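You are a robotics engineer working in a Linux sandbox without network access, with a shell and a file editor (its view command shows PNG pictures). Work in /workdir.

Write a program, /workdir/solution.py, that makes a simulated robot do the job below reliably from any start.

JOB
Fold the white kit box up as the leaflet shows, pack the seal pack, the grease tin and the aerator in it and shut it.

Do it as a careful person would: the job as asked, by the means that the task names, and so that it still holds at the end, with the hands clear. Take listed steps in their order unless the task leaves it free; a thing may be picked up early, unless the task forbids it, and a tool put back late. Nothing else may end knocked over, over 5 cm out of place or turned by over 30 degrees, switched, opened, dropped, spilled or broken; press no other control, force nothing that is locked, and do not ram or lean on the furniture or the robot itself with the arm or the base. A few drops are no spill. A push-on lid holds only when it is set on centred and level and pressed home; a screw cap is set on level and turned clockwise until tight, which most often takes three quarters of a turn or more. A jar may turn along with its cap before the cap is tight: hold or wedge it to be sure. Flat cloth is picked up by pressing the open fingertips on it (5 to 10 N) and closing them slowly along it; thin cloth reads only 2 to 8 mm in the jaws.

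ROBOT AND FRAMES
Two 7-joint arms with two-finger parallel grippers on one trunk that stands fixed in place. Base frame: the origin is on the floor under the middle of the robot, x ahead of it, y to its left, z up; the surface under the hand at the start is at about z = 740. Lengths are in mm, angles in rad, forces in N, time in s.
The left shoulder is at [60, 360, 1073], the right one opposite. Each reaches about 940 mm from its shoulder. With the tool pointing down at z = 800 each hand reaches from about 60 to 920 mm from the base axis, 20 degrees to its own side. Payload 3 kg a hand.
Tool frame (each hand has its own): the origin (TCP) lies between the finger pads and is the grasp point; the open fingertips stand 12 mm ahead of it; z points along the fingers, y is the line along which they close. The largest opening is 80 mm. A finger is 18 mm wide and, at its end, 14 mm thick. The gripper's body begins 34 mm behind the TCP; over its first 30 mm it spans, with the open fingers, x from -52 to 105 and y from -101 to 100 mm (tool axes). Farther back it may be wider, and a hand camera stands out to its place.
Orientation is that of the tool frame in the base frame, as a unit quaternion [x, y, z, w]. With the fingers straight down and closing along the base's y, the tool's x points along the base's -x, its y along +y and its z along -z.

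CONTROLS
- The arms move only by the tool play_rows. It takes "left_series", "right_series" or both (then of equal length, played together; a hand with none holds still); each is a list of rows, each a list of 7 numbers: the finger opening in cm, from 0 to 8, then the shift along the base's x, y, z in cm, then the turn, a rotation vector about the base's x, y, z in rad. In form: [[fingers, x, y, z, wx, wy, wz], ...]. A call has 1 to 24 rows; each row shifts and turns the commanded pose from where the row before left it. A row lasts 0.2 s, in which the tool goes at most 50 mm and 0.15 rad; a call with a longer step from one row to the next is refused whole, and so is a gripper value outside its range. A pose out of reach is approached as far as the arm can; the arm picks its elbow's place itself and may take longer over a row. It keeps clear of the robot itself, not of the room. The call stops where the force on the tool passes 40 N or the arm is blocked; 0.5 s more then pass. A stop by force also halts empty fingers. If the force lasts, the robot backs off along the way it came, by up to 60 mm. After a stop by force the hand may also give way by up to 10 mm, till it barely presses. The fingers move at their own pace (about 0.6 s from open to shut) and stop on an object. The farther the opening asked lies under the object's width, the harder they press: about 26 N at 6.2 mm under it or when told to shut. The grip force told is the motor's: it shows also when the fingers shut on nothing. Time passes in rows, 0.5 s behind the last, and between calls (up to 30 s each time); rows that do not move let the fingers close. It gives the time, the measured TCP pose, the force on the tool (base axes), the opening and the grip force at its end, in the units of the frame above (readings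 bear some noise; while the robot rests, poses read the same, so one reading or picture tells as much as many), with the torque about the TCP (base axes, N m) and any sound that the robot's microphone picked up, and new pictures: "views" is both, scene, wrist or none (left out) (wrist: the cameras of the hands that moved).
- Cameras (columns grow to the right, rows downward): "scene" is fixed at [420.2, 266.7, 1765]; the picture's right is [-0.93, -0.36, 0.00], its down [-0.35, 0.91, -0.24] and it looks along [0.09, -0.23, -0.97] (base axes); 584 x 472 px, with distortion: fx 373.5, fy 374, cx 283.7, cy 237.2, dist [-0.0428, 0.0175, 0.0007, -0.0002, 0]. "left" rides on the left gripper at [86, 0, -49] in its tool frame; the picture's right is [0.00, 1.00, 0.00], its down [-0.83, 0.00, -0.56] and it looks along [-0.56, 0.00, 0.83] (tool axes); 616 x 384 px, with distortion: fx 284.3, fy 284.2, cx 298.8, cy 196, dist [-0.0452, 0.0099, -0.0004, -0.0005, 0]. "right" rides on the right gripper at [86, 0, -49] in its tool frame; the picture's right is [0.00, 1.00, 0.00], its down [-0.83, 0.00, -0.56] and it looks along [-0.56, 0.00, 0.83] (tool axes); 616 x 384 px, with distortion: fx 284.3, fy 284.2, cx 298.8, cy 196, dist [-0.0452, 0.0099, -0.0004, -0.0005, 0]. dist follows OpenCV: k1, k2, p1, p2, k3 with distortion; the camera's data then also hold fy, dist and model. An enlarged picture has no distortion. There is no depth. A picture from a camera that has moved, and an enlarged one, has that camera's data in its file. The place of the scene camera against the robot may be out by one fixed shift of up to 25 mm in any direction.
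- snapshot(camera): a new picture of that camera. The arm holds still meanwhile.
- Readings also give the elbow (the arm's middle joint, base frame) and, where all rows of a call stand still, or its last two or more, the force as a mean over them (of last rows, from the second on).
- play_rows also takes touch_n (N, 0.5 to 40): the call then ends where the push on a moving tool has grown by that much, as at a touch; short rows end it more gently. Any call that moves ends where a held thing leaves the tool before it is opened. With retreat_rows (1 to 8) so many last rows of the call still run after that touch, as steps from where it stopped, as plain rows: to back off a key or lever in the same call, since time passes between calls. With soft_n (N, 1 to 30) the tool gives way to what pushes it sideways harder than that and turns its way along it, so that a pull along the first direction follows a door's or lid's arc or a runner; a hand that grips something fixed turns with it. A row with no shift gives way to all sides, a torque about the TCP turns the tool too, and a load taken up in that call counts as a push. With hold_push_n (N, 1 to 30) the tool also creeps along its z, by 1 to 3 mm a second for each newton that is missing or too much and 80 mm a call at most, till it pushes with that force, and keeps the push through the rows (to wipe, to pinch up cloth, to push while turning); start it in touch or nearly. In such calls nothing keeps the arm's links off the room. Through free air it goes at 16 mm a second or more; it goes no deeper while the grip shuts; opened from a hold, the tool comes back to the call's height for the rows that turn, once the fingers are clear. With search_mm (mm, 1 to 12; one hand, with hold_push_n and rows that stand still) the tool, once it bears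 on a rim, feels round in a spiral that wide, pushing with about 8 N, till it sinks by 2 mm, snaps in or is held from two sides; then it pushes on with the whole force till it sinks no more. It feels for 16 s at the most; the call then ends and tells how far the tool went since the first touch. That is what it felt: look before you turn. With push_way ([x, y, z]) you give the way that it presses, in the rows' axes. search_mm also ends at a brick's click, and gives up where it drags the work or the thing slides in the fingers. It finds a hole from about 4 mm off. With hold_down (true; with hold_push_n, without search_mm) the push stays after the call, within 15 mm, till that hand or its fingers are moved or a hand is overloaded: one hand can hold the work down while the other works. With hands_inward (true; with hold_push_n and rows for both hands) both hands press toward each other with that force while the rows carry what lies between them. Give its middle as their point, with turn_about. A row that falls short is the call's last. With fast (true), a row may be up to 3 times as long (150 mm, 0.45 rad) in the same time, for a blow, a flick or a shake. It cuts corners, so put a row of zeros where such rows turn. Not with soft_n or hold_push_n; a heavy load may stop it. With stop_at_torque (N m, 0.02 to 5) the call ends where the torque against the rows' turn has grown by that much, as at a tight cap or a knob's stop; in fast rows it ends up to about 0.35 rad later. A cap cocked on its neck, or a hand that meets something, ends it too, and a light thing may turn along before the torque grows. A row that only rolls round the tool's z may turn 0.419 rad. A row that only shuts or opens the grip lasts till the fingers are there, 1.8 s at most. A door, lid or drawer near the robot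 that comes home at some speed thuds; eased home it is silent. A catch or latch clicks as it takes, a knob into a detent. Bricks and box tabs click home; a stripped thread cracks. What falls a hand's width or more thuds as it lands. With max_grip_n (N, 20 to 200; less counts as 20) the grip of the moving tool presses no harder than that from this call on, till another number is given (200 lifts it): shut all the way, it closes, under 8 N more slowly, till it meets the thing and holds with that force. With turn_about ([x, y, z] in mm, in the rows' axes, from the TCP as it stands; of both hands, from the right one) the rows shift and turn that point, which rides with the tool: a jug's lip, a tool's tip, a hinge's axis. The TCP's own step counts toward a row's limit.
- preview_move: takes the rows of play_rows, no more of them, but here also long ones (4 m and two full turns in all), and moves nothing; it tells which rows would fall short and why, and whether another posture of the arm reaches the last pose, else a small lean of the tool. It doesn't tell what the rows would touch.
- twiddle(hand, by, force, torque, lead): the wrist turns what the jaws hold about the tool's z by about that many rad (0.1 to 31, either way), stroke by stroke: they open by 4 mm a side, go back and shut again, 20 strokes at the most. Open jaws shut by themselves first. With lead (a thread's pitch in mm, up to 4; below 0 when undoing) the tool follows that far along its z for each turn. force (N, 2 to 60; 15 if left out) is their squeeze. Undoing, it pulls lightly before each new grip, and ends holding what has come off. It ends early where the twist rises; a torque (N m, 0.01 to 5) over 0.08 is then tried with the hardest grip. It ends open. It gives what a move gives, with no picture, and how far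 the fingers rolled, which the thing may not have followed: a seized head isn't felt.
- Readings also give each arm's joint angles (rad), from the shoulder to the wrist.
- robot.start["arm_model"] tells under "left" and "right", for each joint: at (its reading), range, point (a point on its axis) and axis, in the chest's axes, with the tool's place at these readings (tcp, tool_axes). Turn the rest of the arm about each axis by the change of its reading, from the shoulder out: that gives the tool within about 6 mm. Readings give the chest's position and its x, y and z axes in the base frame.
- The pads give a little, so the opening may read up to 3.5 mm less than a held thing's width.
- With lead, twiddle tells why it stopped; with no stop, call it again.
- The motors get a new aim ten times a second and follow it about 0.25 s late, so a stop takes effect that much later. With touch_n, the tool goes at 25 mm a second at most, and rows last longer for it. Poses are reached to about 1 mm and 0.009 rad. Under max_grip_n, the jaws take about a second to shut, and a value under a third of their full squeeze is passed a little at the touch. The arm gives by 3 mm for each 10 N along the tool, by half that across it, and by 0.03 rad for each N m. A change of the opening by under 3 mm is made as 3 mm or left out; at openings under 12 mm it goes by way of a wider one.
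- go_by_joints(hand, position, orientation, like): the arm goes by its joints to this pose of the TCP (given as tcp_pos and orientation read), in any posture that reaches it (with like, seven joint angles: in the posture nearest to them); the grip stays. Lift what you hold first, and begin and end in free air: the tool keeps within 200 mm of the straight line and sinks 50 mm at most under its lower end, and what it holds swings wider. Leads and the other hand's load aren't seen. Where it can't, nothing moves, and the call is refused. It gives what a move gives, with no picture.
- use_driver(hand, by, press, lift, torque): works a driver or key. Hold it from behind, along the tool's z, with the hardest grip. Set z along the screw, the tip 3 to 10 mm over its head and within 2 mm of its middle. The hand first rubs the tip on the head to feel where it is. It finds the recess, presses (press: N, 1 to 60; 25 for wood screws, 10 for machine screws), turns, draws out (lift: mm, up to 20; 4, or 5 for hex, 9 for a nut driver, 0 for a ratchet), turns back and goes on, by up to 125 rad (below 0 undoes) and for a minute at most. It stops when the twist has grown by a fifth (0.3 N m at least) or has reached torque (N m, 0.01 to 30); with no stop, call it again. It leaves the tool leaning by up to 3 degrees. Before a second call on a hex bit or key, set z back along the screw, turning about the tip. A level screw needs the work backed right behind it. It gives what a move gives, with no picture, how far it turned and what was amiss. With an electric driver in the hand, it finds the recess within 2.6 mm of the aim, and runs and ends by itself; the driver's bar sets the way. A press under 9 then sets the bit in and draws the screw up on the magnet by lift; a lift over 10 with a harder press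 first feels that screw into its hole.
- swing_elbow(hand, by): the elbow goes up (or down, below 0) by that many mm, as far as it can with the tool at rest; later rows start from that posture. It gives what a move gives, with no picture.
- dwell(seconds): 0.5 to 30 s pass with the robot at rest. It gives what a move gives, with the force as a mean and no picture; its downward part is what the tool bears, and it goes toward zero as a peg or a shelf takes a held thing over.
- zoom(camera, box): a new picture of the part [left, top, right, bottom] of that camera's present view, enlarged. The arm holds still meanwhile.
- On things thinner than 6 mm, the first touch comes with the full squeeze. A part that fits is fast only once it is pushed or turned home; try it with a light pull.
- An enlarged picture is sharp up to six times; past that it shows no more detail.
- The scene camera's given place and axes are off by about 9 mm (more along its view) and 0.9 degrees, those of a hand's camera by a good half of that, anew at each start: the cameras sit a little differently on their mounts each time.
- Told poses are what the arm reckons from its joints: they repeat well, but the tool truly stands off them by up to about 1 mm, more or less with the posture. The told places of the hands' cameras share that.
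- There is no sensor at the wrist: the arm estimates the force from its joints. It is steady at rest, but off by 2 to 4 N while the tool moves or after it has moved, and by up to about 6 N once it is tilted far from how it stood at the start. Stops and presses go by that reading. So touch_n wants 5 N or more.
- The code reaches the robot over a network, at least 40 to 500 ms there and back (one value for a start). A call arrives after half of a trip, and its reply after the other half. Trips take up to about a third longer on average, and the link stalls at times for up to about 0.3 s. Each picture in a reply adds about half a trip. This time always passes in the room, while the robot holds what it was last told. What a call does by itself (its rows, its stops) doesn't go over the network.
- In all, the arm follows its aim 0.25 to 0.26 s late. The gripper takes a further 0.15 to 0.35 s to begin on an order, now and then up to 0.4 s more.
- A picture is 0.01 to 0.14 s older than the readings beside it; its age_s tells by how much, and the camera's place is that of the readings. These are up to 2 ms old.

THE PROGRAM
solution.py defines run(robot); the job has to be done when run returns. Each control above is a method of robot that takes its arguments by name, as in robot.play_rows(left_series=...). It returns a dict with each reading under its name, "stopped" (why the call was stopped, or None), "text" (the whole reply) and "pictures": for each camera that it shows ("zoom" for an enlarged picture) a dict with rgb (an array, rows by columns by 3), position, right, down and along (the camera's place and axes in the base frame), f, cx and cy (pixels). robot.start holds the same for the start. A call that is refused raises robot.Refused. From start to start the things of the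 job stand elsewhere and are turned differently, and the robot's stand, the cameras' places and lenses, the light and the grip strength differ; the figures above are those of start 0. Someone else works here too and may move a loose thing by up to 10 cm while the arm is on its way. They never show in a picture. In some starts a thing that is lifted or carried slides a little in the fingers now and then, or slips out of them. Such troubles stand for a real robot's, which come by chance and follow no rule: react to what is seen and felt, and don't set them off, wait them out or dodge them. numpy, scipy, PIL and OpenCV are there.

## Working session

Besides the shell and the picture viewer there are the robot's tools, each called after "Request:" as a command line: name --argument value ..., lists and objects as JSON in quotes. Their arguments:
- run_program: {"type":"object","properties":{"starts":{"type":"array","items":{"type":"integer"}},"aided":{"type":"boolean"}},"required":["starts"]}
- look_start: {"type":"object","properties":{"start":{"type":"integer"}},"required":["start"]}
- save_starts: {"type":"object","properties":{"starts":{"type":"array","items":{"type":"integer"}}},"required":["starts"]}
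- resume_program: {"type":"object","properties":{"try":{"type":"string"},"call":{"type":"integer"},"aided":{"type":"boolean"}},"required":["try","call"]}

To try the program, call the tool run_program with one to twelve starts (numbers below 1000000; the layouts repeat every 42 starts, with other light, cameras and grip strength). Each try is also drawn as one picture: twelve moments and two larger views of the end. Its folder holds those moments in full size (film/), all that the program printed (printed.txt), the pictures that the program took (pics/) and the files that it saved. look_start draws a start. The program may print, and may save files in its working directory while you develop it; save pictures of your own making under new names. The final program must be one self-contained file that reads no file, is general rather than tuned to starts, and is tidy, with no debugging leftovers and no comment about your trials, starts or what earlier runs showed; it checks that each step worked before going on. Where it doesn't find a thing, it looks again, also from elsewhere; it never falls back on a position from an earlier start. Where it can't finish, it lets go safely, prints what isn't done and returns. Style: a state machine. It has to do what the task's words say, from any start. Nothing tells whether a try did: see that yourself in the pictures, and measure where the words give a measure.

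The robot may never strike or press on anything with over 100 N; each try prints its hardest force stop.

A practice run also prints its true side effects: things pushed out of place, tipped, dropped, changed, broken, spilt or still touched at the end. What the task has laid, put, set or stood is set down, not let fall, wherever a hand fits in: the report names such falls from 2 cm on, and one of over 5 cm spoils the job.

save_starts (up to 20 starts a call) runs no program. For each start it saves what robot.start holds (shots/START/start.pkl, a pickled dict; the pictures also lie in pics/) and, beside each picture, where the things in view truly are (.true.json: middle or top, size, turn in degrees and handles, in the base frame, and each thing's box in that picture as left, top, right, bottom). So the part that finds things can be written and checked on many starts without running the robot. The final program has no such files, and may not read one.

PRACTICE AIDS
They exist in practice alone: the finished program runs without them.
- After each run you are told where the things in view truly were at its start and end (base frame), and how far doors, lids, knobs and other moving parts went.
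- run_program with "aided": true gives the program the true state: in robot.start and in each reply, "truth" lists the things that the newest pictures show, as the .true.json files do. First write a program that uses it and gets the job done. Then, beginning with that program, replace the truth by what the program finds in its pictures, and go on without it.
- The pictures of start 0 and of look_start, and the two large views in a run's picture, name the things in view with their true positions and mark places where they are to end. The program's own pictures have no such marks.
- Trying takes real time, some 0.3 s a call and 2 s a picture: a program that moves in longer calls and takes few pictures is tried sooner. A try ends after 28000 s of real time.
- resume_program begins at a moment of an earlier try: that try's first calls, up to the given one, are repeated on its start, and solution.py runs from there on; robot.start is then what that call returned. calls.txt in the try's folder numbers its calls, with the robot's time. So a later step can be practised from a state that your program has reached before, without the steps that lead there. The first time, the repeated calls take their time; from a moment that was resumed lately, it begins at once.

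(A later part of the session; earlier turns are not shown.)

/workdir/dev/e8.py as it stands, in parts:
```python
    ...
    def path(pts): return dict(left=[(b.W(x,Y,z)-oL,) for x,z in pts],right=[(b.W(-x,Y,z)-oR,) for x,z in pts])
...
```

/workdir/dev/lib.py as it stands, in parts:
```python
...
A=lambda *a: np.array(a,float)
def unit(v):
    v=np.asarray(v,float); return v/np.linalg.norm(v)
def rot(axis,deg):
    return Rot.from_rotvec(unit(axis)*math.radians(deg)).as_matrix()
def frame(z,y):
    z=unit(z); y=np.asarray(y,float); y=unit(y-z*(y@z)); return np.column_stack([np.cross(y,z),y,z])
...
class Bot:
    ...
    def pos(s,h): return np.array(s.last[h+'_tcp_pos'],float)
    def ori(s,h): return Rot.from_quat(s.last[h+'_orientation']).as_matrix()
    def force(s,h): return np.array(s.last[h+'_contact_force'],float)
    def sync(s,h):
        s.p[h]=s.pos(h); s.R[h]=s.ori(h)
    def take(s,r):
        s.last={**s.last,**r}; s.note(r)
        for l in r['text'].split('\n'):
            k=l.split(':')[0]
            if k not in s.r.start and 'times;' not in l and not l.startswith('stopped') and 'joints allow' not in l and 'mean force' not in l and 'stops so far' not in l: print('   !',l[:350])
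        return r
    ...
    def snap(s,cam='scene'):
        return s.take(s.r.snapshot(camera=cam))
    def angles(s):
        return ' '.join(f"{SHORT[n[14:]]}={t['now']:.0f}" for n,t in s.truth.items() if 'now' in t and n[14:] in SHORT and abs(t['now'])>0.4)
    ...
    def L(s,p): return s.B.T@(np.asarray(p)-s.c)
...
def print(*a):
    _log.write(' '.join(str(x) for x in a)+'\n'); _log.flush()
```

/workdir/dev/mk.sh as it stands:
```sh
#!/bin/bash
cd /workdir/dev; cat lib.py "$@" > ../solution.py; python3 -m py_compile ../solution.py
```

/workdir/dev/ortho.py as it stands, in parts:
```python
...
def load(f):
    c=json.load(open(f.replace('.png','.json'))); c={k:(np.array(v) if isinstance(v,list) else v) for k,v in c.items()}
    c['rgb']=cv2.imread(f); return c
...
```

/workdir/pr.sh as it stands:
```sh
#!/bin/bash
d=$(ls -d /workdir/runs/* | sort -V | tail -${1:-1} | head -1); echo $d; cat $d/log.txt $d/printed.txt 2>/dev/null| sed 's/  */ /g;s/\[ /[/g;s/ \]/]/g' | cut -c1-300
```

Request:
run_program --starts '[24]' --aided true

```text
start 24: the program ran to its end; ended at 97 s after 45 calls; force stops 4, the hardest at 119 N; side effects: none; picture: runs/034_start24/film.png
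truly, at the start (base frame, mm): white kit box middle [580.0, 10.0, 741.0], turned 176.0 degrees; seal pack middle [757.0, 238.0, 750.0], turned 52.0 degrees; white kit box inside top [580.0, 8.0, 743.0], turned 176.0 degrees; grease tin middle [816.0, 340.0, 750.0], turned -145.0 degrees; aerator middle [653.0, -572.0, 749.0], turned 133.0 degrees; white kit box left lid wing middle [667.0, -237.0, 741.0], turned to 0.0 degrees (shut 90.0, open 0.0); white kit box lid middle [561.0, -226.0, 741.0], turned to 0.0 degrees (shut 90.0, open 0.0); white kit box inner wall middle [594.0, 184.0, 741.0], turned to 0.0 degrees (shut 90.0, open 0.0); white kit box wall top middle [591.0, 157.0, 741.0], turned to -0.0 degrees (shut 90.0, open 0.0); white kit box lid flap middle [553.0, -336.0, 741.0], turned to 0.0 degrees (shut 90.0, open 0.0); white kit box front wall middle [589.0, 130.0, 741.0], turned to -0.0 degrees (shut 90.0, open 0.0); white kit box back wall middle [570.0, -111.0, 741.0], turned to -0.0 degrees (shut 90.0, open 0.0); white kit box right front ear middle [474.0, 141.0, 741.0], turned to -0.0 degrees (shut 90.0, open 0.0); white kit box left back ear middle [686.0, -119.0, 741.0], turned to 0.0 degrees (shut 90.0, open 0.0); white kit box right lid wing middle [456.0, -221.0, 741.0], turned to 0.0 degrees (shut 90.0, open 0.0); white kit box left front ear middle [705.0, 123.0, 741.0], turned to -0.0 degrees (shut 90.0, open 0.0)
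truly, at the end (base frame, mm): white kit box middle [490.0, 38.0, 742.0], turned -179.0 degrees; seal pack middle [757.0, 238.0, 750.0], turned 52.0 degrees; white kit box inside top [490.0, 36.0, 743.0], turned -179.0 degrees; grease tin middle [816.0, 340.0, 750.0], turned -145.0 degrees; aerator middle [653.0, -572.0, 749.0], turned 133.0 degrees; white kit box left side middle [606.0, 40.0, 742.0], turned to 0.0 degrees (shut 90.0, open 0.0); white kit box back wall middle [492.0, -83.0, 742.0], turned to -0.0 degrees (shut 90.0, open 0.0); white kit box left back ear middle [608.0, -81.0, 742.0], turned to 0.0 degrees (shut 90.0, open 0.0); white kit box right side middle [375.0, 36.0, 742.0], turned to 0.0 degrees (shut 90.0, open 0.0); white kit box front wall middle [488.0, 159.0, 742.0], turned to 0.0 degrees (shut 90.0, open 0.0); white kit box right back ear middle [377.0, -84.0, 742.0], turned to 0.0 degrees (shut 90.0, open 0.0); white kit box left front ear middle [604.0, 162.0, 742.0], turned to 0.0 degrees (shut 90.0, open 0.0); white kit box wall top middle [488.0, 186.0, 742.0], turned to -0.0 degrees (shut 90.0, open 0.0); white kit box inner wall middle [487.0, 213.0, 742.0], turned to -0.0 degrees (shut 90.0, open 0.0); white kit box lid middle [494.0, -198.0, 741.0], turned to 0.0 degrees (shut 90.0, open 0.0); white kit box right front ear middle [373.0, 158.0, 742.0], turned to -0.0 degrees (shut 90.0, open 0.0)
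truly, parts that move: white kit box left lid wing turns from 90 (shut) to 0 (open) degrees: 0 at the start, 0 to 0 on the way, 0 at the end; white kit box lid turns from 90 (shut) to 0 (open) degrees: 0 at the start, 0 to 0 on the way, 0 at the end; white kit box inner wall turns from 90 (shut) to 0 (open) degrees: 0 at the start, 0 to 0 on the way, -0 at the end; white kit box wall top turns from 90 (shut) to 0 (open) degrees: -0 at the start, -0 to -0 on the way, -0 at the end; white kit box lid flap turns from 90 (shut) to 0 (open) degrees: 0 at the start, 0 to 0 on the way, 0 at the end; white kit box front wall turns from 90 (shut) to 0 (open) degrees: -0 at the start, -0 to -0 on the way, 0 at the end; white kit box back wall turns from 90 (shut) to 0 (open) degrees: -0 at the start, -0 to -0 on the way, -0 at the end; white kit box right front ear turns from 90 (shut) to 0 (open) degrees: -0 at the start, -0 to -0 on the way, -0 at the end
```

```bash
cd /workdir; ./pr.sh
```

```text
/workdir/runs/034_start24
[on] t4 Ff[-1. -1. 7.] Fa[-3. -0. 9.] box[0. 0.] 176/0
[moved] t8 Ff[3. 0. 6.] Fa[1. 1. 6.] box[-80. -21.7] 179/0
 ! taken
at [501. 38. 740.] [1. -0. -0.] want [490. 40. 740.]
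STOP: stopped in row 5 (right hand): the force on the tool passed its limit at 40 N (the readings are from after the stop) (hand on the other arm); the commanded pose is now the measured one
STOP: stopped in row 11 (right hand): the force on the tool passed its limit at 45 N (the readings are from after the stop) (hand on the other arm); the commanded pose is now the measured one
[hold] t15 Ff[-1. -0. 1.] Fa[-1. 1. 2.] box[0. 0.] 179/0
STOP: stopped in row 7 (left hand): the force on the tool passed its limit at 119 N (the readings are from after the stop); the commanded pose is now the measured one
[down] t20 tip[145.9 -13. 1.8] Ff[-6. -8. 14.] Fa[-1. 2. 2.] box[0. 0.] 179/0
[hover] t21 tip[145.4 -10.1 1.9] Ff[-0. -1. -0.] Fa[-1. 2. 2.] box[0. 0.] 179/0
[push] t23 tip[134.7 -10.4 1.7] Ff[1. 1. 0.] Fa[-1. 3. 2.] box[-4. 0.1] 180/0
[th6] t24 tip[132. -10.5 7.1] Ff[1. 1. -2.] Fa[-1. 3. 1.] box[-6. 0.1] 180/0
[rel] t28 tip[147.4 -10. 5.6] Ff[-1. 1. 0.] Fa[-1. 2. 2.] box[-6. 0.1] 180/0
[down] t31 tip[146.4 -10.5 1.7] Ff[-4. -3. 10.] Fa[-1. 3. 2.] box[-6. 0.1] 180/0
[hover] t32 tip[146.3 -10.4 1.8] Ff[0. -0. 1.] Fa[-1. 3. 2.] box[-6. 0.1] 180/0
[push] t34 tip[135.1 -10. 1.8] Ff[1. -0. 0.] Fa[-0. 3. 2.] box[-6. 0.1] 180/0
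[th6] t35 tip[131.8 -10.4 6.4] Ff[0. -0. -0.] Fa[-1. 3. 2.] box[-6. 0.1] 180/0
[rel] t40 tip[147.8 -10.4 4.] Ff[-1. 0. 1.] Fa[-1. 3. 2.] box[-6. 0.1] 180/0
[hold] t45 Ff[0. 0. 0.] Fa[-0. 2. 19.] box[-5. 0.1] 180/0
 ! left hand out of reach, approached as far as the arm can: row 2 (row 2: the arm would meet the other arm; short by 30.0 mm and 0.0 rad)
STOP: stopped in row 3 (right hand): the force on the tool passed its limit at 40 N (the readings are from after the stop) (hand on the other arm); the commanded pose is now the measured one
[down] t71 tip[110.4 -18.5 82.1] Ff[28. -3. 11.] Fa[-26. 5. 4.] box[-19. -0.7] -178/0
[hover] t72 tip[101.6 -14.4 159.4] Ff[0. -0. 0.] Fa[-0. 3. 5.] box[-10. 0.2] -179/0
[push] t74 tip[112.8 -15.2 158.4] Ff[-1. 0. 1.] Fa[-1. 3. 6.] box[-10. 0.2] -179/0
[th6] t75 tip[115.9 -14.8 164.] Ff[1. 1. -1.] Fa[-0. 3. 6.] box[-10. 0.2] -179/0
[rel] t80 tip[100.2 -14.5 208.3] Ff[2. 0. 0.] Fa[-0. 2. 5.] box[-10. 0.2] -179/0
 ! left hand out of reach, approached as far as the arm can: row 2 (row 2: the arm would meet the other arm; short by 23.0 mm and 0.0 rad)
[down] t83 tip[59. -13.7 185.1] Ff[0. -0. 1.] Fa[-0. 3. 6.] box[-10. 0.2] -179/0
[hover] t85 tip[58.7 -14.5 372.4] Ff[1. -0. -1.] Fa[-1. 4. 6.] box[-10. 0.2] -179/0
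[push] t87 tip[69.4 -14.1 371.2] Ff[-1. -0. 1.] Fa[-0. 3. 5.] box[-10. 0.2] -179/0
[th6] t88 tip[72.8 -14.8 376.2] Ff[-0. 0. 0.] Fa[-0. 3. 5.] box[-10. 0.2] -179/0
[rel] t95 tip[56.9 -14.6 487.1] Ff[1. 0. 0.] Fa[0. 4. 5.] box[-10. 0.2] -179/0
 ! left hand out of reach, approached as far as the arm can: row 7 (row 7: the arm would meet the other arm; short by 12.0 mm and 0.0 rad)
```

View /workdir/runs/034_start24/film.png

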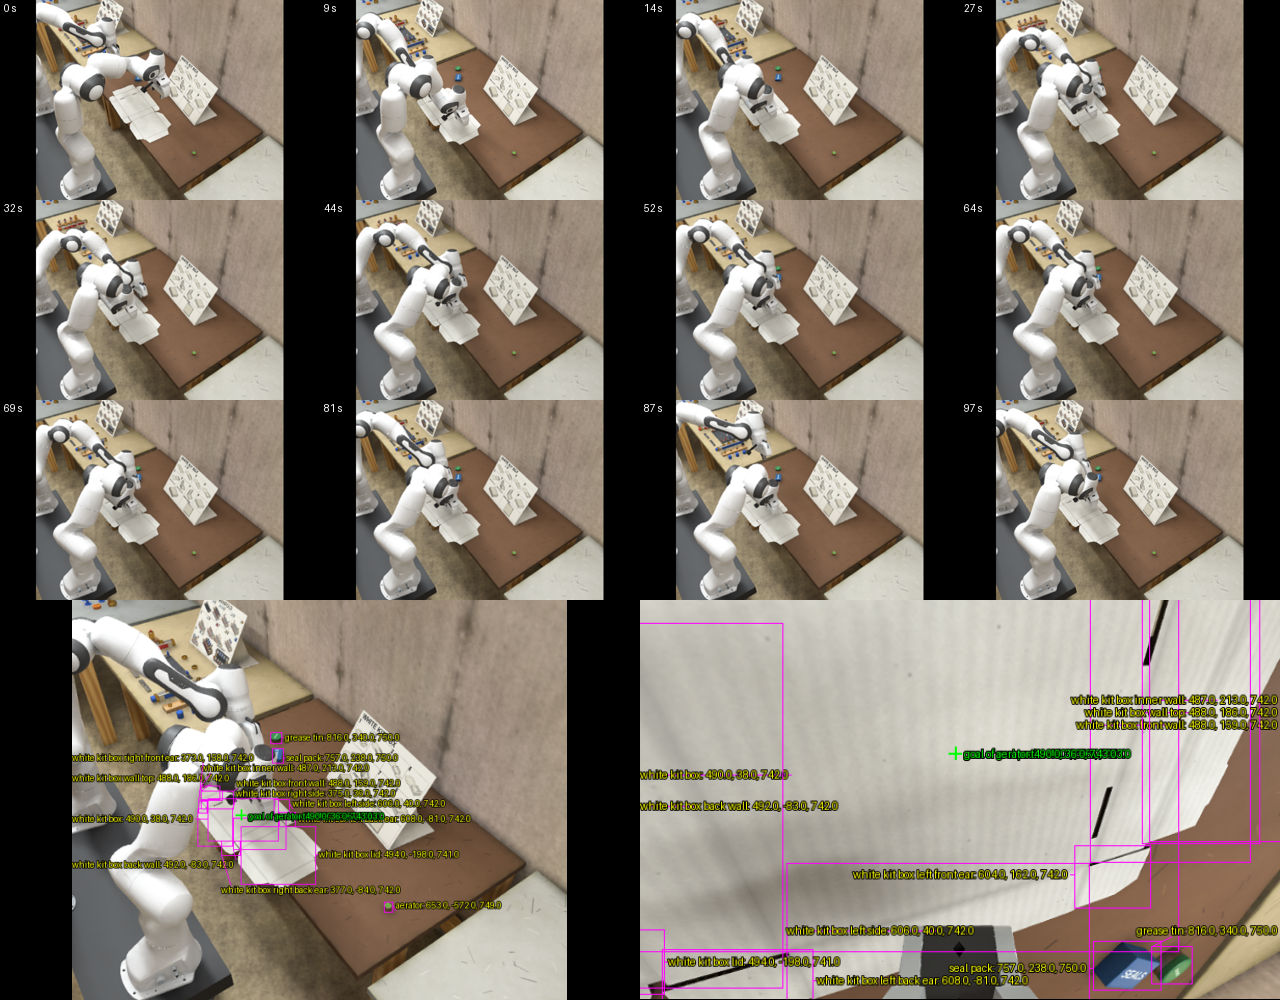

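```bash
cd /workdir; cut -c1-260 runs/034_start24/calls.txt | head -14; python3 -c "
import pickle
d=pickle.load(open('shots/24/start.pkl','rb'))
print(d['arm_model']); print(d.keys())"
```

```text
1 2.7 s play_rows
2 4.1 s play_rows
3 7.5 s play_rows
4 8.9 s play_rows
5 9.2 s snapshot
6 11.3 s play_rows
7 14.2 s play_rows
8 15.2 s play_rows
9 17.7 s play_rows
10 19.7 s play_rows
11 20.7 s play_rows
12 22.6 s play_rows
13 23.8 s play_rows
14 26.6 s dwell
{'left': {'at': [0.18309, -0.05184, 0.08255, 2.23071, 0.00524, 0.96272, 0.26285], 'range': [[-2.86234, 2.86234], [-1.72788, 1.72788], [-2.86234, 2.86234], [0.10472, 3.03687], [-2.86234, 2.86234], [-0.57596, 3.12414], [-3.64774, 2.07694]], 'point': [[60.0, 360.0, 0.0], [60.0, 360.0, 0.0], [43.9, 363.0, 315.6], [123.4, 341.3, 319.8], [473.1, 246.9, 168.1], [473.1, 246.9, 168.1], [558.1, 224.0, 61.1]], 'axis': [[0.0, 0.0, -1.0], [0.1821, 0.9833, 0.0], [0.051, -0.0094, -0.9987], [0.2625, 0.9649, 0.0043], [-0.7925, 0.2131, 0.5714], [0.2596, 0.9657, 0.0], [0.0001, 0.0, 1.0]], 'slides': [False, False, False, False, False, False, False], 'tcp': [558.1, 224.0, -38.9], 'tool_axes': [[-1.0, -0.0001, 0.0001], [-0.0001, 1.0, 0.0], [-0.0001, 0.0, -1.0]]}, 'right': {'at': [0.12374, 0.09704, 0.08203, 2.07415, -0.00942, 0.9704, 0.20996], 'range': [[-2.86234, 2.86234], [-1.72788, 1.72788], [-2.86234, 2.86234], [0.10472, 3.03687], [-2.86234, 2.86234], [-0.57596, 3.12414], [-3.64774, 2.07694]], 'point': [[60.0, -360.0, 0.0], [60.0, -360.0, 0.0], [90.4, -356.2, 314.5], [170.8, -339.4, 306.5], [526.4, -264.2, 157.8], [526.4, -264.2, 157.8], [612.5, -245.8, 50.8]], 'axis': [[0.0, 0.0, 1.0], [-0.1234, 0.9924, 0.0], [0.0962, 0.012, 0.9953], [-0.2038, 0.979, 0.0079], [0.807, 0.1726, -0.5647], [-0.2091, 0.9779, 0.0001], [0.0003, 0.0002, -1.0]], 'slides':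 [False, False, False, False, False, False, False], 'tcp': [612.5, -245.8, -49.2], 'tool_axes': [[-1.0, -0.0007, -0.0003], [-0.0007, 1.0, 0.0002], [0.0003, 0.0002, -1.0]]}}
dict_keys(['stopped', 'text', 'clock', 'left_tcp_pos', 'left_orientation', 'left_contact_force', 'left_torque', 'left_finger_gap', 'left_finger_force', 'left_joint angles', 'left_elbow', 'right_tcp_pos', 'right_orientation', 'right_contact_force', 'right_torque', 'right_finger_gap', 'right_finger_force', 'right_joint angles', 'right_elbow', 'chest position', 'chest axes', 'pictures', 'arm_model'])
```

```bash
cd /workdir/dev; cat > w.py <<'E'
UP=A(0,0,1); TIP=13.1; CARD=2.8
class Abort(Exception): pass
class Work:
    """u: away from the robot, v: toward the lid"""
    def __init__(s,robot):
        s.b=Bot(robot); s.r=robot; s.see()
        s.fore,s.aft=('left','right') if s.v[1]<0 else ('right','left')
        s.own={s.fore:-1,s.aft:1}; s.other={s.fore:s.aft,s.aft:s.fore}; s.quiet=False
    def see(s):
        b=s.b; T=b.truth; t=T['white kit box']; a=math.radians(t['yaw']); c=np.array(t['centre'],float)
        v=A(-math.sin(a),math.cos(a),0)
        n='white kit box lid flap'
        if n in s.fresh() and abs(T['white kit box back wall']['now'])<3:
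            v=unit((np.array(T[n]['pivot'])-c)*A(1,1,0))
        s.v=v; u=np.cross(v,UP); s.flip=1 if u[0]>0 else -1; s.u=u*s.flip; s.c=A(c[0],c[1],740)
        b.c=s.c; b.B=np.column_stack([s.u,s.v,UP])
    def fresh(s): return [t['name'] for t in s.b.last.get('truth',[])]
    def W(s,*p): return s.b.W(*p)
    def V(s,*p): return s.b.V(*p)
    def name(s,side,part): return 'white kit box '+('right ' if side*s.flip>0 else 'left ')+part
    def ang(s,n): return s.b.truth[n if n.startswith('white') else 'white kit box '+n]['now']
    def R(s,h,spin=0,lu=0,lv=0):
        """fingers down; camera toward the robot, spun outward by spin; the top leans toward +u by lu and toward +v by lv"""
        a=math.radians(spin); x=-s.u*math.cos(a)+s.own[h]*s.v*math.sin(a)
        R=frame(-UP,np.cross(-UP,x))
        return rot(np.cross(UP,s.u),lu)@rot(np.cross(UP,s.v),lv)@R
    def low(s,R): return A(-8*np.clip(R[2,0]*10,-1,1),0,TIP)
    def face(s,R,d,g=0):
        """lower edge of the finger face that looks along d (x face if shut, pad if open)"""
        d=s.V(d)
        return A(9*np.sign(d@R[:,0]),0,TIP) if g==0 else A(0,-g/2*np.sign(d@R[:,1]),TIP)
    def at(s,p,R,pt,g=0): return (s.W(p)-R@pt,R,g)
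    def tip(s,h,pt): return s.b.L(s.b.pos(h)+s.b.ori(h)@pt)
    def F(s,h): return s.b.B.T@s.b.force(h)
    def go(s,ways,**k):
        r=s.b.go(**ways,**k)
        if r['stopped'] and 'touch_n' not in k or 'out of reach' in r['text']: s.rep('abort'); raise Abort()
        return r
    def rep(s,tag,h=None,pt=None):
        if s.quiet: return
        b=s.b; t=b.truth['white kit box']; o=f"[{tag}] t{b.last['clock']:.0f}"
        if h: o+=f" tip{s.tip(h,pt)}"
        print(o,f"Ff{s.F(s.fore).round()} Fa{s.F(s.aft).round()}",b.angles(),f"box{b.L(t['centre'])[:2].round()} {t['yaw']:.0f}/{t['tilt']}")
    def lift(s,*hs,z=90):
        s.go({h:[(s.b.p[h]+UP*14,),(s.b.p[h]*A(1,1,0)+UP*max(740+z,s.b.p[h][2]+15),)] for h in hs})
        for h in hs: s.b.sync(h)
    def park(s,*hs):
        s.go({h:[s.at((0,70+s.own[h]*230,110),s.R(h,90),A(0,0,TIP),s.b.g[h])] for h in hs})
    def hold(s,h,p,R,P,g=80,side=0):
        pt=s.low(R); p=A(*p,CARD)
        s.go({h:[s.at(p+UP*z,R,pt,g) for z in(75,16)]})
        s.go({h:[s.at(p-UP*P/2.8,R,pt,g)]},step=4)
        s.trim(h,A(0,0,P)-side); s.trim(h,A(0,0,P)-side)
    def trim(s,h,F):
        d=(s.F(h)-F)/A(4,4,3.2)
        s.go({h:[(s.b.p[h]+s.V(np.clip(d,-4,4)),)]})
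    def drag(s,c,yaw=0,P=6):
        b=s.b; pts={s.fore:(A(0,-50,CARD),s.R(s.fore,90)),s.aft:(A(0,240,CARD),s.R(s.aft,90))}
        s.go({h:[s.at(p+UP*z,R,s.low(R)) for z in(100,14)] for h,(p,R) in pts.items()})
        s.go({h:[s.at(p-UP*P/2.3,R,s.low(R))] for h,(p,R) in pts.items()},step=4); s.rep('on')
        a=math.atan2(s.u[1],s.u[0]); Q=rot(UP,yaw-math.degrees(a)); c=A(*c,740)
        s.go({h:[(c+Q@(b.p[h]-s.c),Q@b.R[h])] for h in pts},step=8,turn=0.04); s.rep('moved')
        s.lift(*pts); b.snap(); s.see(); print('at',s.c,s.u,'want',c)
    def crack(s,h,name,org,out,L,R,g=0,N=11,top=50,steps=(6,15,30)):
        b=s.b; org=A(*org,0); out=A(*out,0); pt=s.face(R,-out,g)
        mv=lambda r,z,**k: s.go({h:[s.at(org+out*r+UP*z,R,pt,g)]},**k)
        s.go({h:[s.at(org+out*(L+6)+UP*z,R,pt,g) for z in((75,14) if b.p[h][2]>800 else (14,))]})
        mv(L+6,-2.5,step=4); z0=s.tip(h,pt)[2]; s.rep('down',h,pt)
        z=z0+0.6; mv(L+6,z); z+=np.clip(z0+0.3-s.tip(h,pt)[2],-1,1); F0=s.F(h); s.rep('hover',h,pt)
        r=L-N/2.3
        mv(r,z,step=2); s.rep('push',h,pt)
        n=(s.F(h)-F0)@out
        r-=np.clip((N-n)/2.5,-3,3)
        last=0
        for th in steps+(top,):
            way=[]
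            for a in np.radians(np.linspace(last,th,int((th-last)/3)+1)[1:]):
                T=min(a/0.26,1)*0.2/L*1000/2.3
                way.append(s.at(org+out*(r*math.cos(a)-T*math.sin(a))+UP*(z+r*math.sin(a)+T*math.cos(a)),R,pt,g))
            s.go({h:way}); last=th; s.rep(f'th{th}',h,pt)
            if s.ang(name)<1: break
        b.take(s.r.dwell(seconds=2))
        p=s.tip(h,pt)-org
        s.go({h:[s.at(org+out*(L+3)+UP*(p[2]*0.8),R,pt,g),s.at(org+out*(L+8)+UP*(p[2]*0.8),R,pt,g)]},step=8); b.sync(h); s.rep('rel',h,pt)
        return s.ang(name)
    def over(s,h,name,org,out,L,R,g=0,top=150,deep=13,hold=8):
        b=s.b; org=A(*org,0); out=A(*out,0); pt=s.face(R,-out,g); a0=s.ang(name)
        z0=max(2,L*math.sin(math.radians(a0))-deep); d=L*math.sin(math.radians(a0))-z0
        s.go({h:[s.at(org+out*(L+8)+UP*z0,R,pt,g)]},step=6)
        way=[]
        for th in np.linspace(a0,top,int((top-a0)/6)):
            a=math.radians(th); T=2.0
            if th<90: q=(L*math.cos(a)+1.4*math.sin(a)-T,L*math.sin(a)-d+T*math.cos(a))
            else: q=((L-d)*math.cos(a)+(1.4-T)*math.sin(a),1.4+(L-d)*math.sin(a)-(1.4-T)*math.cos(a))
            way.append(s.at(org+out*q[0]+UP*q[1],R,pt,g))
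        n=len(way)
        for k in range(0,n,6):
            s.go({h:way[k:k+6]}); s.rep('over',h,pt)
        b.take(s.r.dwell(seconds=hold)); s.rep('held',h,pt)
        p=s.tip(h,pt)-org
        s.go({h:[s.at(org+out*(p@out+8)+UP*(L+8),R,pt,g),s.at(org+out*10+UP*75,R,pt,g)]},step=10); b.sync(h); s.rep('rel',h,pt)
def run(robot):
    w=Work(robot)
    try: main(w)
    except Abort: print('ABORT')
E
cat > e17.py <<'E'
def main(w):
    b=w.b; F,H=w.fore,w.aft
    w.drag((w.c[0]-95,w.c[1]+30))
    for side in(1,-1):
        w.hold(H,(0,175),w.R(H,90,0,22),28,side=A(4*side,0,0)); w.rep('hold')
        n=w.name(side,'side'); R=w.R(F,90,4*side)
        for k in range(2):
            if w.crack(F,n,(91.5*side,72),(side,0),48.4,R,80)>12: 
                w.over(F,n,(91.5*side,60),(side,0),48.4,R,80); break
        w.lift(F,H); b.snap(); w.see()
E
./mk.sh w.py e17.py
```

```text
(no output)
```

Request:
run_program --starts '[24]' --aided true

```text
start 24: the program ran to its end; ended at 56 s after 33 calls; force stops 0; side effects: kit box lid is still touched; picture: runs/035_start24/film.png
truly, at the start (base frame, mm): white kit box middle [580.0, 10.0, 741.0], turned 176.0 degrees; seal pack middle [757.0, 238.0, 750.0], turned 52.0 degrees; white kit box inside top [580.0, 8.0, 743.0], turned 176.0 degrees; grease tin middle [816.0, 340.0, 750.0], turned -145.0 degrees; aerator middle [653.0, -572.0, 749.0], turned 133.0 degrees; white kit box left lid wing middle [667.0, -237.0, 741.0], turned to 0.0 degrees (shut 90.0, open 0.0); white kit box lid middle [561.0, -226.0, 741.0], turned to 0.0 degrees (shut 90.0, open 0.0); white kit box inner wall middle [594.0, 184.0, 741.0], turned to 0.0 degrees (shut 90.0, open 0.0); white kit box wall top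 middle [591.0, 157.0, 741.0], turned to -0.0 degrees (shut 90.0, open 0.0); white kit box lid flap middle [553.0, -336.0, 741.0], turned to 0.0 degrees (shut 90.0, open 0.0); white kit box front wall middle [589.0, 130.0, 741.0], turned to -0.0 degrees (shut 90.0, open 0.0); white kit box back wall middle [570.0, -111.0, 741.0], turned to -0.0 degrees (shut 90.0, open 0.0); white kit box right front ear middle [474.0, 141.0, 741.0], turned to -0.0 degrees (shut 90.0, open 0.0); white kit box left back ear middle [686.0, -119.0, 741.0], turned to 0.0 degrees (shut 90.0, open 0.0); white kit box right lid wing middle [456.0, -221.0, 741.0], turned to 0.0 degrees (shut 90.0, open 0.0); white kit box left front ear middle [705.0, 123.0, 741.0], turned to -0.0 degrees (shut 90.0, open 0.0)
truly, at the end (base frame, mm): white kit box middle [500.0, 37.0, 742.0], turned 179.0 degrees; seal pack middle [757.0, 238.0, 750.0], turned 52.0 degrees; white kit box inside top [500.0, 35.0, 743.0], turned 179.0 degrees; grease tin middle [816.0, 340.0, 750.0], turned -145.0 degrees; aerator middle [653.0, -572.0, 749.0], turned 133.0 degrees; white kit box back wall middle [499.0, -84.0, 741.0], turned to -0.1 degrees (shut 90.0, open 0.0); white kit box lid middle [498.0, -200.0, 741.0], turned to 0.1 degrees (shut 90.0, open 0.0); white kit box right lid wing middle [392.0, -202.0, 741.0], turned to 0.0 degrees (shut 90.0, open 0.0); white kit box left lid wing middle [604.0, -204.0, 742.0], turned to 0.0 degrees (shut 90.0, open 0.0); white kit box right back ear middle [384.0, -83.0, 741.0], turned to 0.0 degrees (shut 90.0, open 0.0); white kit box left back ear middle [615.0, -85.0, 744.0], turned to 0.0 degrees (shut 90.0, open 0.0); white kit box right side middle [385.0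, 38.0, 741.0], turned to -0.0 degrees (shut 90.0, open 0.0); white kit box lid flap middle [497.0, -311.0, 741.0], turned to 0.0 degrees (shut 90.0, open 0.0); white kit box left side middle [616.0, 35.0, 744.0], turned to 4.8 degrees (shut 90.0, open 0.0); white kit box front wall middle [501.0, 157.0, 742.0], turned to 0.0 degrees (shut 90.0, open 0.0); white kit box right front ear middle [386.0, 160.0, 741.0], turned to -0.1 degrees (shut 90.0, open 0.0)
truly, parts that move: white kit box left lid wing turns from 90 (shut) to 0 (open) degrees: 0 at the start, 0 to 0 on the way, 0 at the end; white kit box lid turns from 90 (shut) to 0 (open) degrees: 0 at the start, 0 to 5.3 on the way, 0.1 at the end; white kit box inner wall turns from 90 (shut) to 0 (open) degrees: 0 at the start, 0 to 0 on the way, 0 at the end; white kit box wall top turns from 90 (shut) to 0 (open) degrees: -0 at the start, -0 to -0 on the way, 0 at the end; white kit box lid flap turns from 90 (shut) to 0 (open) degrees: 0 at the start, 0 to 0 on the way, 0 at the end; white kit box front wall turns from 90 (shut) to 0 (open) degrees: -0 at the start, -0 to 0.2 on the way, 0 at the end; white kit box back wall turns from 90 (shut) to 0 (open) degrees: -0 at the start, -2.1 to -0 on the way, -0.1 at the end; white kit box right front ear turns from 90 (shut) to 0 (open) degrees: -0 at the start, -0.1 to -0 on the way, -0.1 at the end
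```

```bash
cd /workdir; ./pr.sh
```

```text
/workdir/runs/035_start24
[on] t6 Ff[-0. 0. 4.] Fa[-2. 0. 7.] box[0. 0.] 176/0
[moved] t9 Ff[3. -1. 6.] Fa[3. 2. 6.] box[-79. -21.] 179/0
 ! taken
at [503. 37. 740.] [1. -0. -0.] want [485. 40. 740.]
[hold] t17 Ff[-0. -0. -1.] Fa[-5. 2. 29.] box[0. 0.] 179/0
[down] t21 tip[146.3 72. -0.1] Ff[-1. -1. 4.] Fa[-4. 2. 28.] box[0. 0.] 179/0
[hover] t22 tip[145.9 72.1 1.] Ff[0. -0. 1.] Fa[-5. 2. 28.] box[0. 0.] 179/0
[push] t24 tip[138.7 71.7 2.3] Ff[9. 1. -1.] Fa[-5. 2. 29.] ls=2 box[0. 0.] 179/0
[th6] t25 tip[135.6 72.2 6.2] Ff[-0. -0. -0.] Fa[-5. 2. 28.] lid=1 bw=-1 ls=0 box[-1. 0.] 179/0
[rel] t30 tip[148.6 72.5 5.5] Ff[-2. -0. -1.] Fa[-5. 2. 28.] lid=1 bw=-1 ls=0 box[-1. 0.] 179/0
[down] t32 tip[146.4 72.5 -0.] Ff[-2. -2. 5.] Fa[-5. 2. 28.] lid=1 bw=-1 ls=0 box[-1. 0.] 179/0
[hover] t33 tip[145.2 72.2 1.1] Ff[0. -1. 0.] Fa[-5. 2. 29.] lid=1 bw=-1 ls=0 box[-1. 0.] 179/0
[push] t35 tip[138. 71.7 1.8] Ff[10. 1. -1.] Fa[-5. 2. 29.] lid=1 bw=-1 ls=2 box[-1. 0.] 179/0
[th6] t37 tip[137.5 71.3 6.8] Ff[11. 0. -3.] Fa[-5. 2. 29.] lid=2 bw=-2 ls=7 box[-2. 0.] 179/0
[th15] t38 tip[136.7 71.4 14.4] Ff[10. 0. -2.] Fa[-6. 2. 29.] lid=5 bw=-2 ls=10 box[-2. 0.] 179/3
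[th30] t40 tip[132.6 71.1 24.8] Ff[12. -0. -1.] Fa[-6. 2. 29.] lid=5 bw=-2 ls=23 box[-4. 0.] 180/4
[th50] t42 tip[117.7 72.9 34.4] Ff[0. -0. -0.] Fa[-5. 1. 28.] ls=5 box[-4. -1.] 180/0
[rel] t46 tip[147.6 72.5 27.1] Ff[-1. -1. 0.] Fa[-5. 2. 29.] ls=5 box[-4. -1.] 180/0
 ! taken
[hold] t54 Ff[-0. -2. 0.] Fa[1. -0. 27.] ls=5 box[-0. -1.] 179/0
 ! left hand out of reach, approached as far as the arm can: row 5 (row 5: the arm would meet the other arm; short by 32.0 mm and 0.017 rad)
[abort] t56 Ff[0. 0. 1.] Fa[1. -0. 28.] ls=5 box[-0. -1.] 179/0
ABORT
```

```bash
cd /workdir; cat runs/033_start16/log.txt | cut -c1-140
```

```text
xc500 side-1 lean0,0: l34M        l34M        l34M        .           
xc500 side-1 lean15,0: l34M        l34M        .           .           
xc500 side-1 lean15,15: .           .           .           .           
xc500 side1 lean0,0: l4M         l4M         .           .           
xc500 side1 lean15,0: .           .           .           .           
xc500 side1 lean15,15: l34M        .           .           .           
xc600 side-1 lean0,0: l2M         l34M        l34M        .           
xc600 side-1 lean15,0: l34M        l34M        .           .           
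xc600 side-1 lean15,15: .           .           .           .           
xc600 side1 lean0,0: l4M         l4M         .           .           
xc600 side1 lean15,0: .           .           .           .           
xc600 side1 lean15,15: .           .           .           .           
xc700 side-1 lean0,0: l2M         l234M       l34M        .           
xc700 side-1 lean15,0: l34M        l4M         .           .           
xc700 side-1 lean15,15: .           .           .           .           
xc700 side1 lean0,0: l234S       l234S       l234S       l23S        
xc700 side1 lean15,0: l234S       l23S        l23S        l23S        
xc700 side1 lean15,15: l234S       l234S       l234S       l23S        
```

```bash
cd /workdir/dev; cat > e18.py <<'E'
def main(w):
    b=w.b; F,H=w.fore,w.aft
    w.drag((w.c[0]-95,w.c[1]+30))
    side=1; L=48.4; n=w.name(side,'side'); org=A(91.5,-40,0); out=A(1,0,0); h=F
    w.hold(H,(-50,40),w.R(H,0,-10,0),28,side=A(4*side,0,0)); w.rep('hold')
    for tag,R,g in(('xface',w.R(F,0),0),('pad',w.R(F,90,4),80)):
      pt=w.face(R,-out,g)
      mv=lambda r,z,**k: w.go({h:[w.at(org+out*r+UP*z,R,pt,g)]},**k)
      mv(L+6,60); mv(L+6,14)
      for N,zp in((10,-1.5),(10,-1.5),(10,-0.3),(15,-1.5),(15,-1.5),(7,-1.5)):
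        mv(L+5,4,step=5); mv(L+4,zp,step=3); a=w.tip(h,pt)
        r=L-N/2.3
        mv(r,zp,step=3); p=w.tip(h,pt); f=w.F(h); o=f'{tag} N{N} z{zp}: down {a[2]:.1f} push {p[0]:.1f},{p[2]:.1f} F{f.round()} a{w.ang(n)} |'
        mv(r-1,12.5,step=5)
        for k in range(5):
            p=w.tip(h,pt); an=w.ang(n); o+=f' {an:.1f}/{p[2]-L*math.sin(math.radians(an)):.1f}'
            if k==0: o+=f' F{w.F(h).round()}'
            if an<2: break
            b.take(w.r.dwell(seconds=1.5))
        print(o); mv(L+6,10,step=6)
    w.lift(F,H)
E
./mk.sh w.py e18.py
```

```text
(no output)
```

Request:
run_program --starts '[24]' --aided true

```text
start 24: the program ran to its end; ended at 15 s after 6 calls; force stops 1, the hardest at 41 N; side effects: none; picture: runs/036_start24/film.png
truly, at the start (base frame, mm): white kit box middle [580.0, 10.0, 741.0], turned 176.0 degrees; seal pack middle [757.0, 238.0, 750.0], turned 52.0 degrees; white kit box inside top [580.0, 8.0, 743.0], turned 176.0 degrees; grease tin middle [816.0, 340.0, 750.0], turned -145.0 degrees; aerator middle [653.0, -572.0, 749.0], turned 133.0 degrees; white kit box left lid wing middle [667.0, -237.0, 741.0], turned to 0.0 degrees (shut 90.0, open 0.0); white kit box lid middle [561.0, -226.0, 741.0], turned to 0.0 degrees (shut 90.0, open 0.0); white kit box inner wall middle [594.0, 184.0, 741.0], turned to 0.0 degrees (shut 90.0, open 0.0); white kit box wall top middle [591.0, 157.0, 741.0], turned to -0.0 degrees (shut 90.0, open 0.0); white kit box lid flap middle [553.0, -336.0, 741.0], turned to 0.0 degrees (shut 90.0, open 0.0); white kit box front wall middle [589.0, 130.0, 741.0], turned to -0.0 degrees (shut 90.0, open 0.0); white kit box back wall middle [570.0,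 -111.0, 741.0], turned to -0.0 degrees (shut 90.0, open 0.0); white kit box right front ear middle [474.0, 141.0, 741.0], turned to -0.0 degrees (shut 90.0, open 0.0); white kit box left back ear middle [686.0, -119.0, 741.0], turned to 0.0 degrees (shut 90.0, open 0.0); white kit box right lid wing middle [456.0, -221.0, 741.0], turned to 0.0 degrees (shut 90.0, open 0.0); white kit box left front ear middle [705.0, 123.0, 741.0], turned to -0.0 degrees (shut 90.0, open 0.0)
truly, at the end (base frame, mm): white kit box middle [503.0, 37.0, 742.0], turned 179.0 degrees; seal pack middle [757.0, 238.0, 750.0], turned 52.0 degrees; white kit box inside top [503.0, 35.0, 743.0], turned 179.0 degrees; grease tin middle [816.0, 340.0, 750.0], turned -145.0 degrees; aerator middle [653.0, -572.0, 749.0], turned 133.0 degrees; white kit box front wall middle [506.0, 158.0, 742.0], turned to 0.0 degrees (shut 90.0, open 0.0); white kit box right side middle [387.0, 40.0, 742.0], turned to 0.0 degrees (shut 90.0, open 0.0); white kit box back wall middle [500.0, -84.0, 742.0], turned to -0.0 degrees (shut 90.0, open 0.0); white kit box wall top middle [507.0, 185.0, 742.0], turned to 0.0 degrees (shut 90.0, open 0.0); white kit box right back ear middle [385.0, -80.0, 742.0], turned to 0.0 degrees (shut 90.0, open 0.0); white kit box inner wall middle [507.0, 212.0, 742.0], turned to 0.0 degrees (shut 90.0, open 0.0); white kit box right front ear middle [391.0, 162.0, 742.0], turned to 0.0 degrees (shut 90.0, open 0.0); white kit box left front ear middle [622.0, 157.0, 742.0], turned to 0.0 degrees (shut 90.0, open 0.0); white kit box left side middle [619.0, 34.0, 742.0], turned to 0.0 degrees (shut 90.0, open 0.0); white kit box left back ear middle [616.0, -86.0, 742.0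], turned to 0.0 degrees (shut 90.0, open 0.0); white kit box lid middle [497.0, -199.0, 741.0], turned to 0.0 degrees (shut 90.0, open 0.0)
truly, parts that move: white kit box left lid wing turns from 90 (shut) to 0 (open) degrees: 0 at the start, 0 to 0 on the way, 0 at the end; white kit box lid turns from 90 (shut) to 0 (open) degrees: 0 at the start, 0 to 0 on the way, 0 at the end; white kit box inner wall turns from 90 (shut) to 0 (open) degrees: 0 at the start, 0 to 0 on the way, 0 at the end; white kit box wall top turns from 90 (shut) to 0 (open) degrees: -0 at the start, -0 to -0 on the way, 0 at the end; white kit box lid flap turns from 90 (shut) to 0 (open) degrees: 0 at the start, 0 to 0 on the way, 0 at the end; white kit box front wall turns from 90 (shut) to 0 (open) degrees: -0 at the start, -0 to -0 on the way, 0 at the end; white kit box back wall turns from 90 (shut) to 0 (open) degrees: -0 at the start, -0 to -0 on the way, -0 at the end; white kit box right front ear turns from 90 (shut) to 0 (open) degrees: -0 at the start, -0 to -0 on the way, 0 at the end
```

```bash
cd /workdir; ./pr.sh
```

```text
/workdir/runs/036_start24
[on] t6 Ff[-0. 0. 4.] Fa[-2. 0. 7.] box[0. 0.] 176/0
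[moved] t9 Ff[3. -1. 6.] Fa[3. 2. 6.] box[-79. -21.] 179/0
 ! taken
at [503. 37. 740.] [1. -0. -0.] want [485. 40. 740.]
STOP: stopped in row 15 (right hand): the force on the tool passed its limit at 41 N (the readings are from after the stop) (hand on the other arm); the commanded pose is now the measured one
[abort] t15 Ff[-1. -1. 1.] Fa[-2. -1. 1.] box[0. 0.] 179/0
ABORT
```

```bash
cd /workdir/dev; cat > hull.py <<'E'
SPHERES=A(*[(0,y,z,27) for y in(-75,-50,-25,0,25,50,75) for z in(-60,-84)],(-40,0,-60,24),(86,0,-64,24),(55,0,-75,18),
          (0,0,-125,48),(0,0,-170,48),(0,0,-215,50),(0,0,-5,18))
def hull(h,p,R):
    pts=p+SPHERES[:,:3]@R.T; rad=list(SPHERES[:,3])
    sh=A(60,360 if h=='left' else -360,1073); w=p-R[:,2]*207
    d=unit((sh-w)*A(1,1,0)); el=sh+(w-sh)*A(.2,.2,0)+A(0,0,300)
    e=el-w; e=unit(e-R[:,2]*(e@R[:,2])); j=w+88*e
    arm=[w+44*e]+[j+(el-j)*k for k in(0,.12,.24,.36,.5)]
    return np.vstack([pts,arm]),np.array(rad+[55]*len(arm))
def clearance(l,r):
    a,ra=hull('left',*l); c,rc=hull('right',*r)
    D=np.linalg.norm(a[:,None]-c[None],axis=2)-ra[:,None]-rc[None]
    return D.min(),np.unravel_index(D.argmin(),D.shape)
E
cat > dry.py <<'E'
import sys,pickle,json,numpy as np,os
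from scipy.spatial.transform import Rotation as Rot
sys.path.insert(0,'/workdir'); os.chdir('/tmp')
import solution as S
class Fake:
    class Refused(Exception): pass
    def __init__(s,n):
        s.start=pickle.load(open(f'/workdir/shots/{n}/start.pkl','rb')); th={}
        for c in('scene','left','right'):
            for t in json.load(open(f'/workdir/shots/{n}/pics/000_{c}.true.json'))['things']: th[t['name']]=t
        for t in th.values():
            if 'now' in t and 'back wall' not in t['name']: t['now']=20.0
        s.start['truth']=list(th.values()); s.st=dict(s.start); s.st['text']=''; s.n=0
    def play_rows(s,left_series=None,right_series=None,**k):
        s.n+=1; worst=(1e9,)
        for i in range(len(left_series or right_series)):
            for h,r in(('left',left_series),('right',right_series)):
                if r:
                    r=np.array(r[i]); assert np.linalg.norm(r[1:4])<=5.001 and np.linalg.norm(r[4:])<=0.1501 and 0<=r[0]<=8,r
                    s.st[h+'_tcp_pos']=list(np.array(s.st[h+'_tcp_pos'])+10*r[1:4]); s.st[h+'_finger_gap']=r[0]*10
                    s.st[h+'_orientation']=list((Rot.from_rotvec(r[4:])*Rot.from_quat(s.st[h+'_orientation'])).as_quat())
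            c=S.clearance(*[(np.array(s.st[h+'_tcp_pos']),Rot.from_quat(s.st[h+'_orientation']).as_matrix()) for h in('left','right')])
            if c[0]<worst[0]: worst=(c[0],i,tuple(int(x) for x in c[1]),np.round(s.st['left_tcp_pos']),np.round(s.st['right_tcp_pos']))
        if worst[0]<LIM and worst[0]<getattr(s,'last',1e9)-2: print('call',s.n,'clear %.0f'%worst[0],*worst[1:])
        s.last=worst[0] if worst[0]<LIM else 1e9
        return dict(s.st)
    def dwell(s,**k): return dict(s.st)
    snapshot=zoom=preview_move=dwell
LIM=float(sys.argv[2]) if len(sys.argv)>2 else 15
f=Fake(int(sys.argv[1])); S.run(f); print('calls',f.n)
E
cat > mk.sh <<'E'
#!/bin/bash
cd /workdir/dev; cat lib.py hull.py "$@" > ../solution.py; python3 -m py_compile ../solution.py
E
sed -i 's/    side=1; L=48.4/    w.park(F); side=1; L=48.4/' e18.py; ./mk.sh w.py e18.py; python3 dry.py 24 40; ./mk.sh w.py e17.py; python3 dry.py 24 40; ./mk.sh w.py e18.py
```

```text
call 12 clear 37 5 (14, 0) [670. -69. 754.] [ 568. -162.  740.]Traceback (most recent call last):
  File "/workdir/dev/dry.py", line 30, in <module>
    f=Fake(int(sys.argv[1])); S.run(f); print('calls',f.n)
                              ~~~~~^^^
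  File "/workdir/solution.py", line 229, in run
    try: main(w)
         ~~~~^^^
  File "/workdir/solution.py", line 243, in main
    mv(r,zp,step=3); p=w.tip(h,pt); f=w.F(h); o=f'{tag} N{N} z{zp}: down {a[2]:.1f} push {p[0]:.1f},{p[2]:.1f} F{f.round()} a{w.ang(n)} |'
                                                                                                                              ~~~~~^^^
  File "/workdir/solution.py", line 146, in ang
    def ang(s,n): return s.b.truth[n if n.startswith('white') else 'white kit box '+n]['now']
                         ~~~~~~~~~^^^^^^^^^^^^^^^^^^^^^^^^^^^^^^^^^^^^^^^^^^^^^^^^^^^^
KeyError: 'white kit box left side'
Traceback (most recent call last):
  File "/workdir/dev/dry.py", line 30, in <module>
    f=Fake(int(sys.argv[1])); S.run(f); print('calls',f.n)
                              ~~~~~^^^
  File "/workdir/solution.py", line 229, in run
    try: main(w)
         ~~~~^^^
  File "/workdir/solution.py", line 238, in main
    if w.crack(F,n,(91.5*side,72),(side,0),48.4,R,80)>12:
       ~~~~~~~^^^^^^^^^^^^^^^^^^^^^^^^^^^^^^^^^^^^^^^
  File "/workdir/solution.py", line 206, in crack
    if s.ang(name)<1: break
       ~~~~~^^^^^^
  File "/workdir/solution.py", line 146, in ang
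    def ang(s,n): return s.b.truth[n if n.startswith('white') else 'white kit box '+n]['now']
                         ~~~~~~~~~^^^^^^^^^^^^^^^^^^^^^^^^^^^^^^^^^^^^^^^^^^^^^^^^^^^^
KeyError: 'white kit box left side'
```

```bash
cd /workdir/dev; python3 - <<'E'
s=open('dry.py').read()
s=s.replace("        for t in th.values():","        for k in S.SHORT: th.setdefault('white kit box '+k,{'name':'white kit box '+k,'now':0.0,'centre':th['white kit box']['centre']})\n        for t in th.values():")
open('dry.py','w').write(s)
E
./mk.sh w.py e17.py; python3 dry.py 24 60; ./mk.sh w.py e18.py;python3 dry.py 24 40
```

```text
call 9 clear 45 8 (0, 14) [681. -70. 770.] [ 568. -162.  740.]
call 10 clear 40 4 (14, 0) [681. -70. 753.] [ 568. -162.  740.]
call 12 clear 37 5 (14, 0) [670. -69. 754.] [ 568. -162.  740.]
call 20 clear 41 5 (14, 14) [626. -54. 793.] [ 568. -162.  740.]
call 21 clear 26 5 (14, 14) [604. -52. 784.] [ 568. -162.  740.]
call 22 clear 19 2 (14, 14) [597. -52. 774.] [ 568. -162.  740.]
call 29 clear 45 6 (12, 14) [468. -53. 770.] [ 564. -162.  740.]
call 30 clear 40 4 (14, 12) [468. -53. 753.] [ 564. -162.  740.]
call 32 clear 37 5 (14, 12) [478. -54. 754.] [ 564. -162.  740.]
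call 40 clear 41 5 (14, 14) [524. -46. 793.] [ 564. -162.  740.]
call 41 clear 26 5 (14, 14) [546. -48. 784.] [ 564. -162.  740.]
call 42 clear 19 2 (14, 14) [554. -48. 774.] [ 564. -162.  740.]
calls 44
call 44 clear 38 2 (0, 12) [689.  41. 760.] [535. -27. 739.]
call 45 clear 36 1 (0, 12) [688.  42. 754.] [535. -27. 739.]
call 46 clear 28 2 (0, 12) [679.  42. 754.] [535. -27. 739.]
call 50 clear 36 1 (0, 12) [688.  42. 754.] [535. -27. 739.]
call 51 clear 28 2 (0, 12) [679.  42. 754.] [535. -27. 739.]
call 55 clear 36 1 (0, 12) [688.  42. 756.] [535. -27. 739.]
call 56 clear 28 2 (0, 12) [679.  42. 756.] [535. -27. 739.]
call 60 clear 36 1 (0, 12) [688.  42. 754.] [535. -27. 739.]
call 61 clear 26 3 (0, 12) [677.  42. 754.] [535. -27. 739.]
call 65 clear 36 1 (0, 12) [688.  42. 754.] [535. -27. 739.]
call 66 clear 26 3 (0, 12) [677.  42. 754.] [535. -27. 739.]
call 70 clear 36 1 (0, 12) [688.  42. 754.] [535. -27. 739.]
call 71 clear 29 2 (0, 12) [681.  42. 754.] [535. -27. 739.]
calls 74
```

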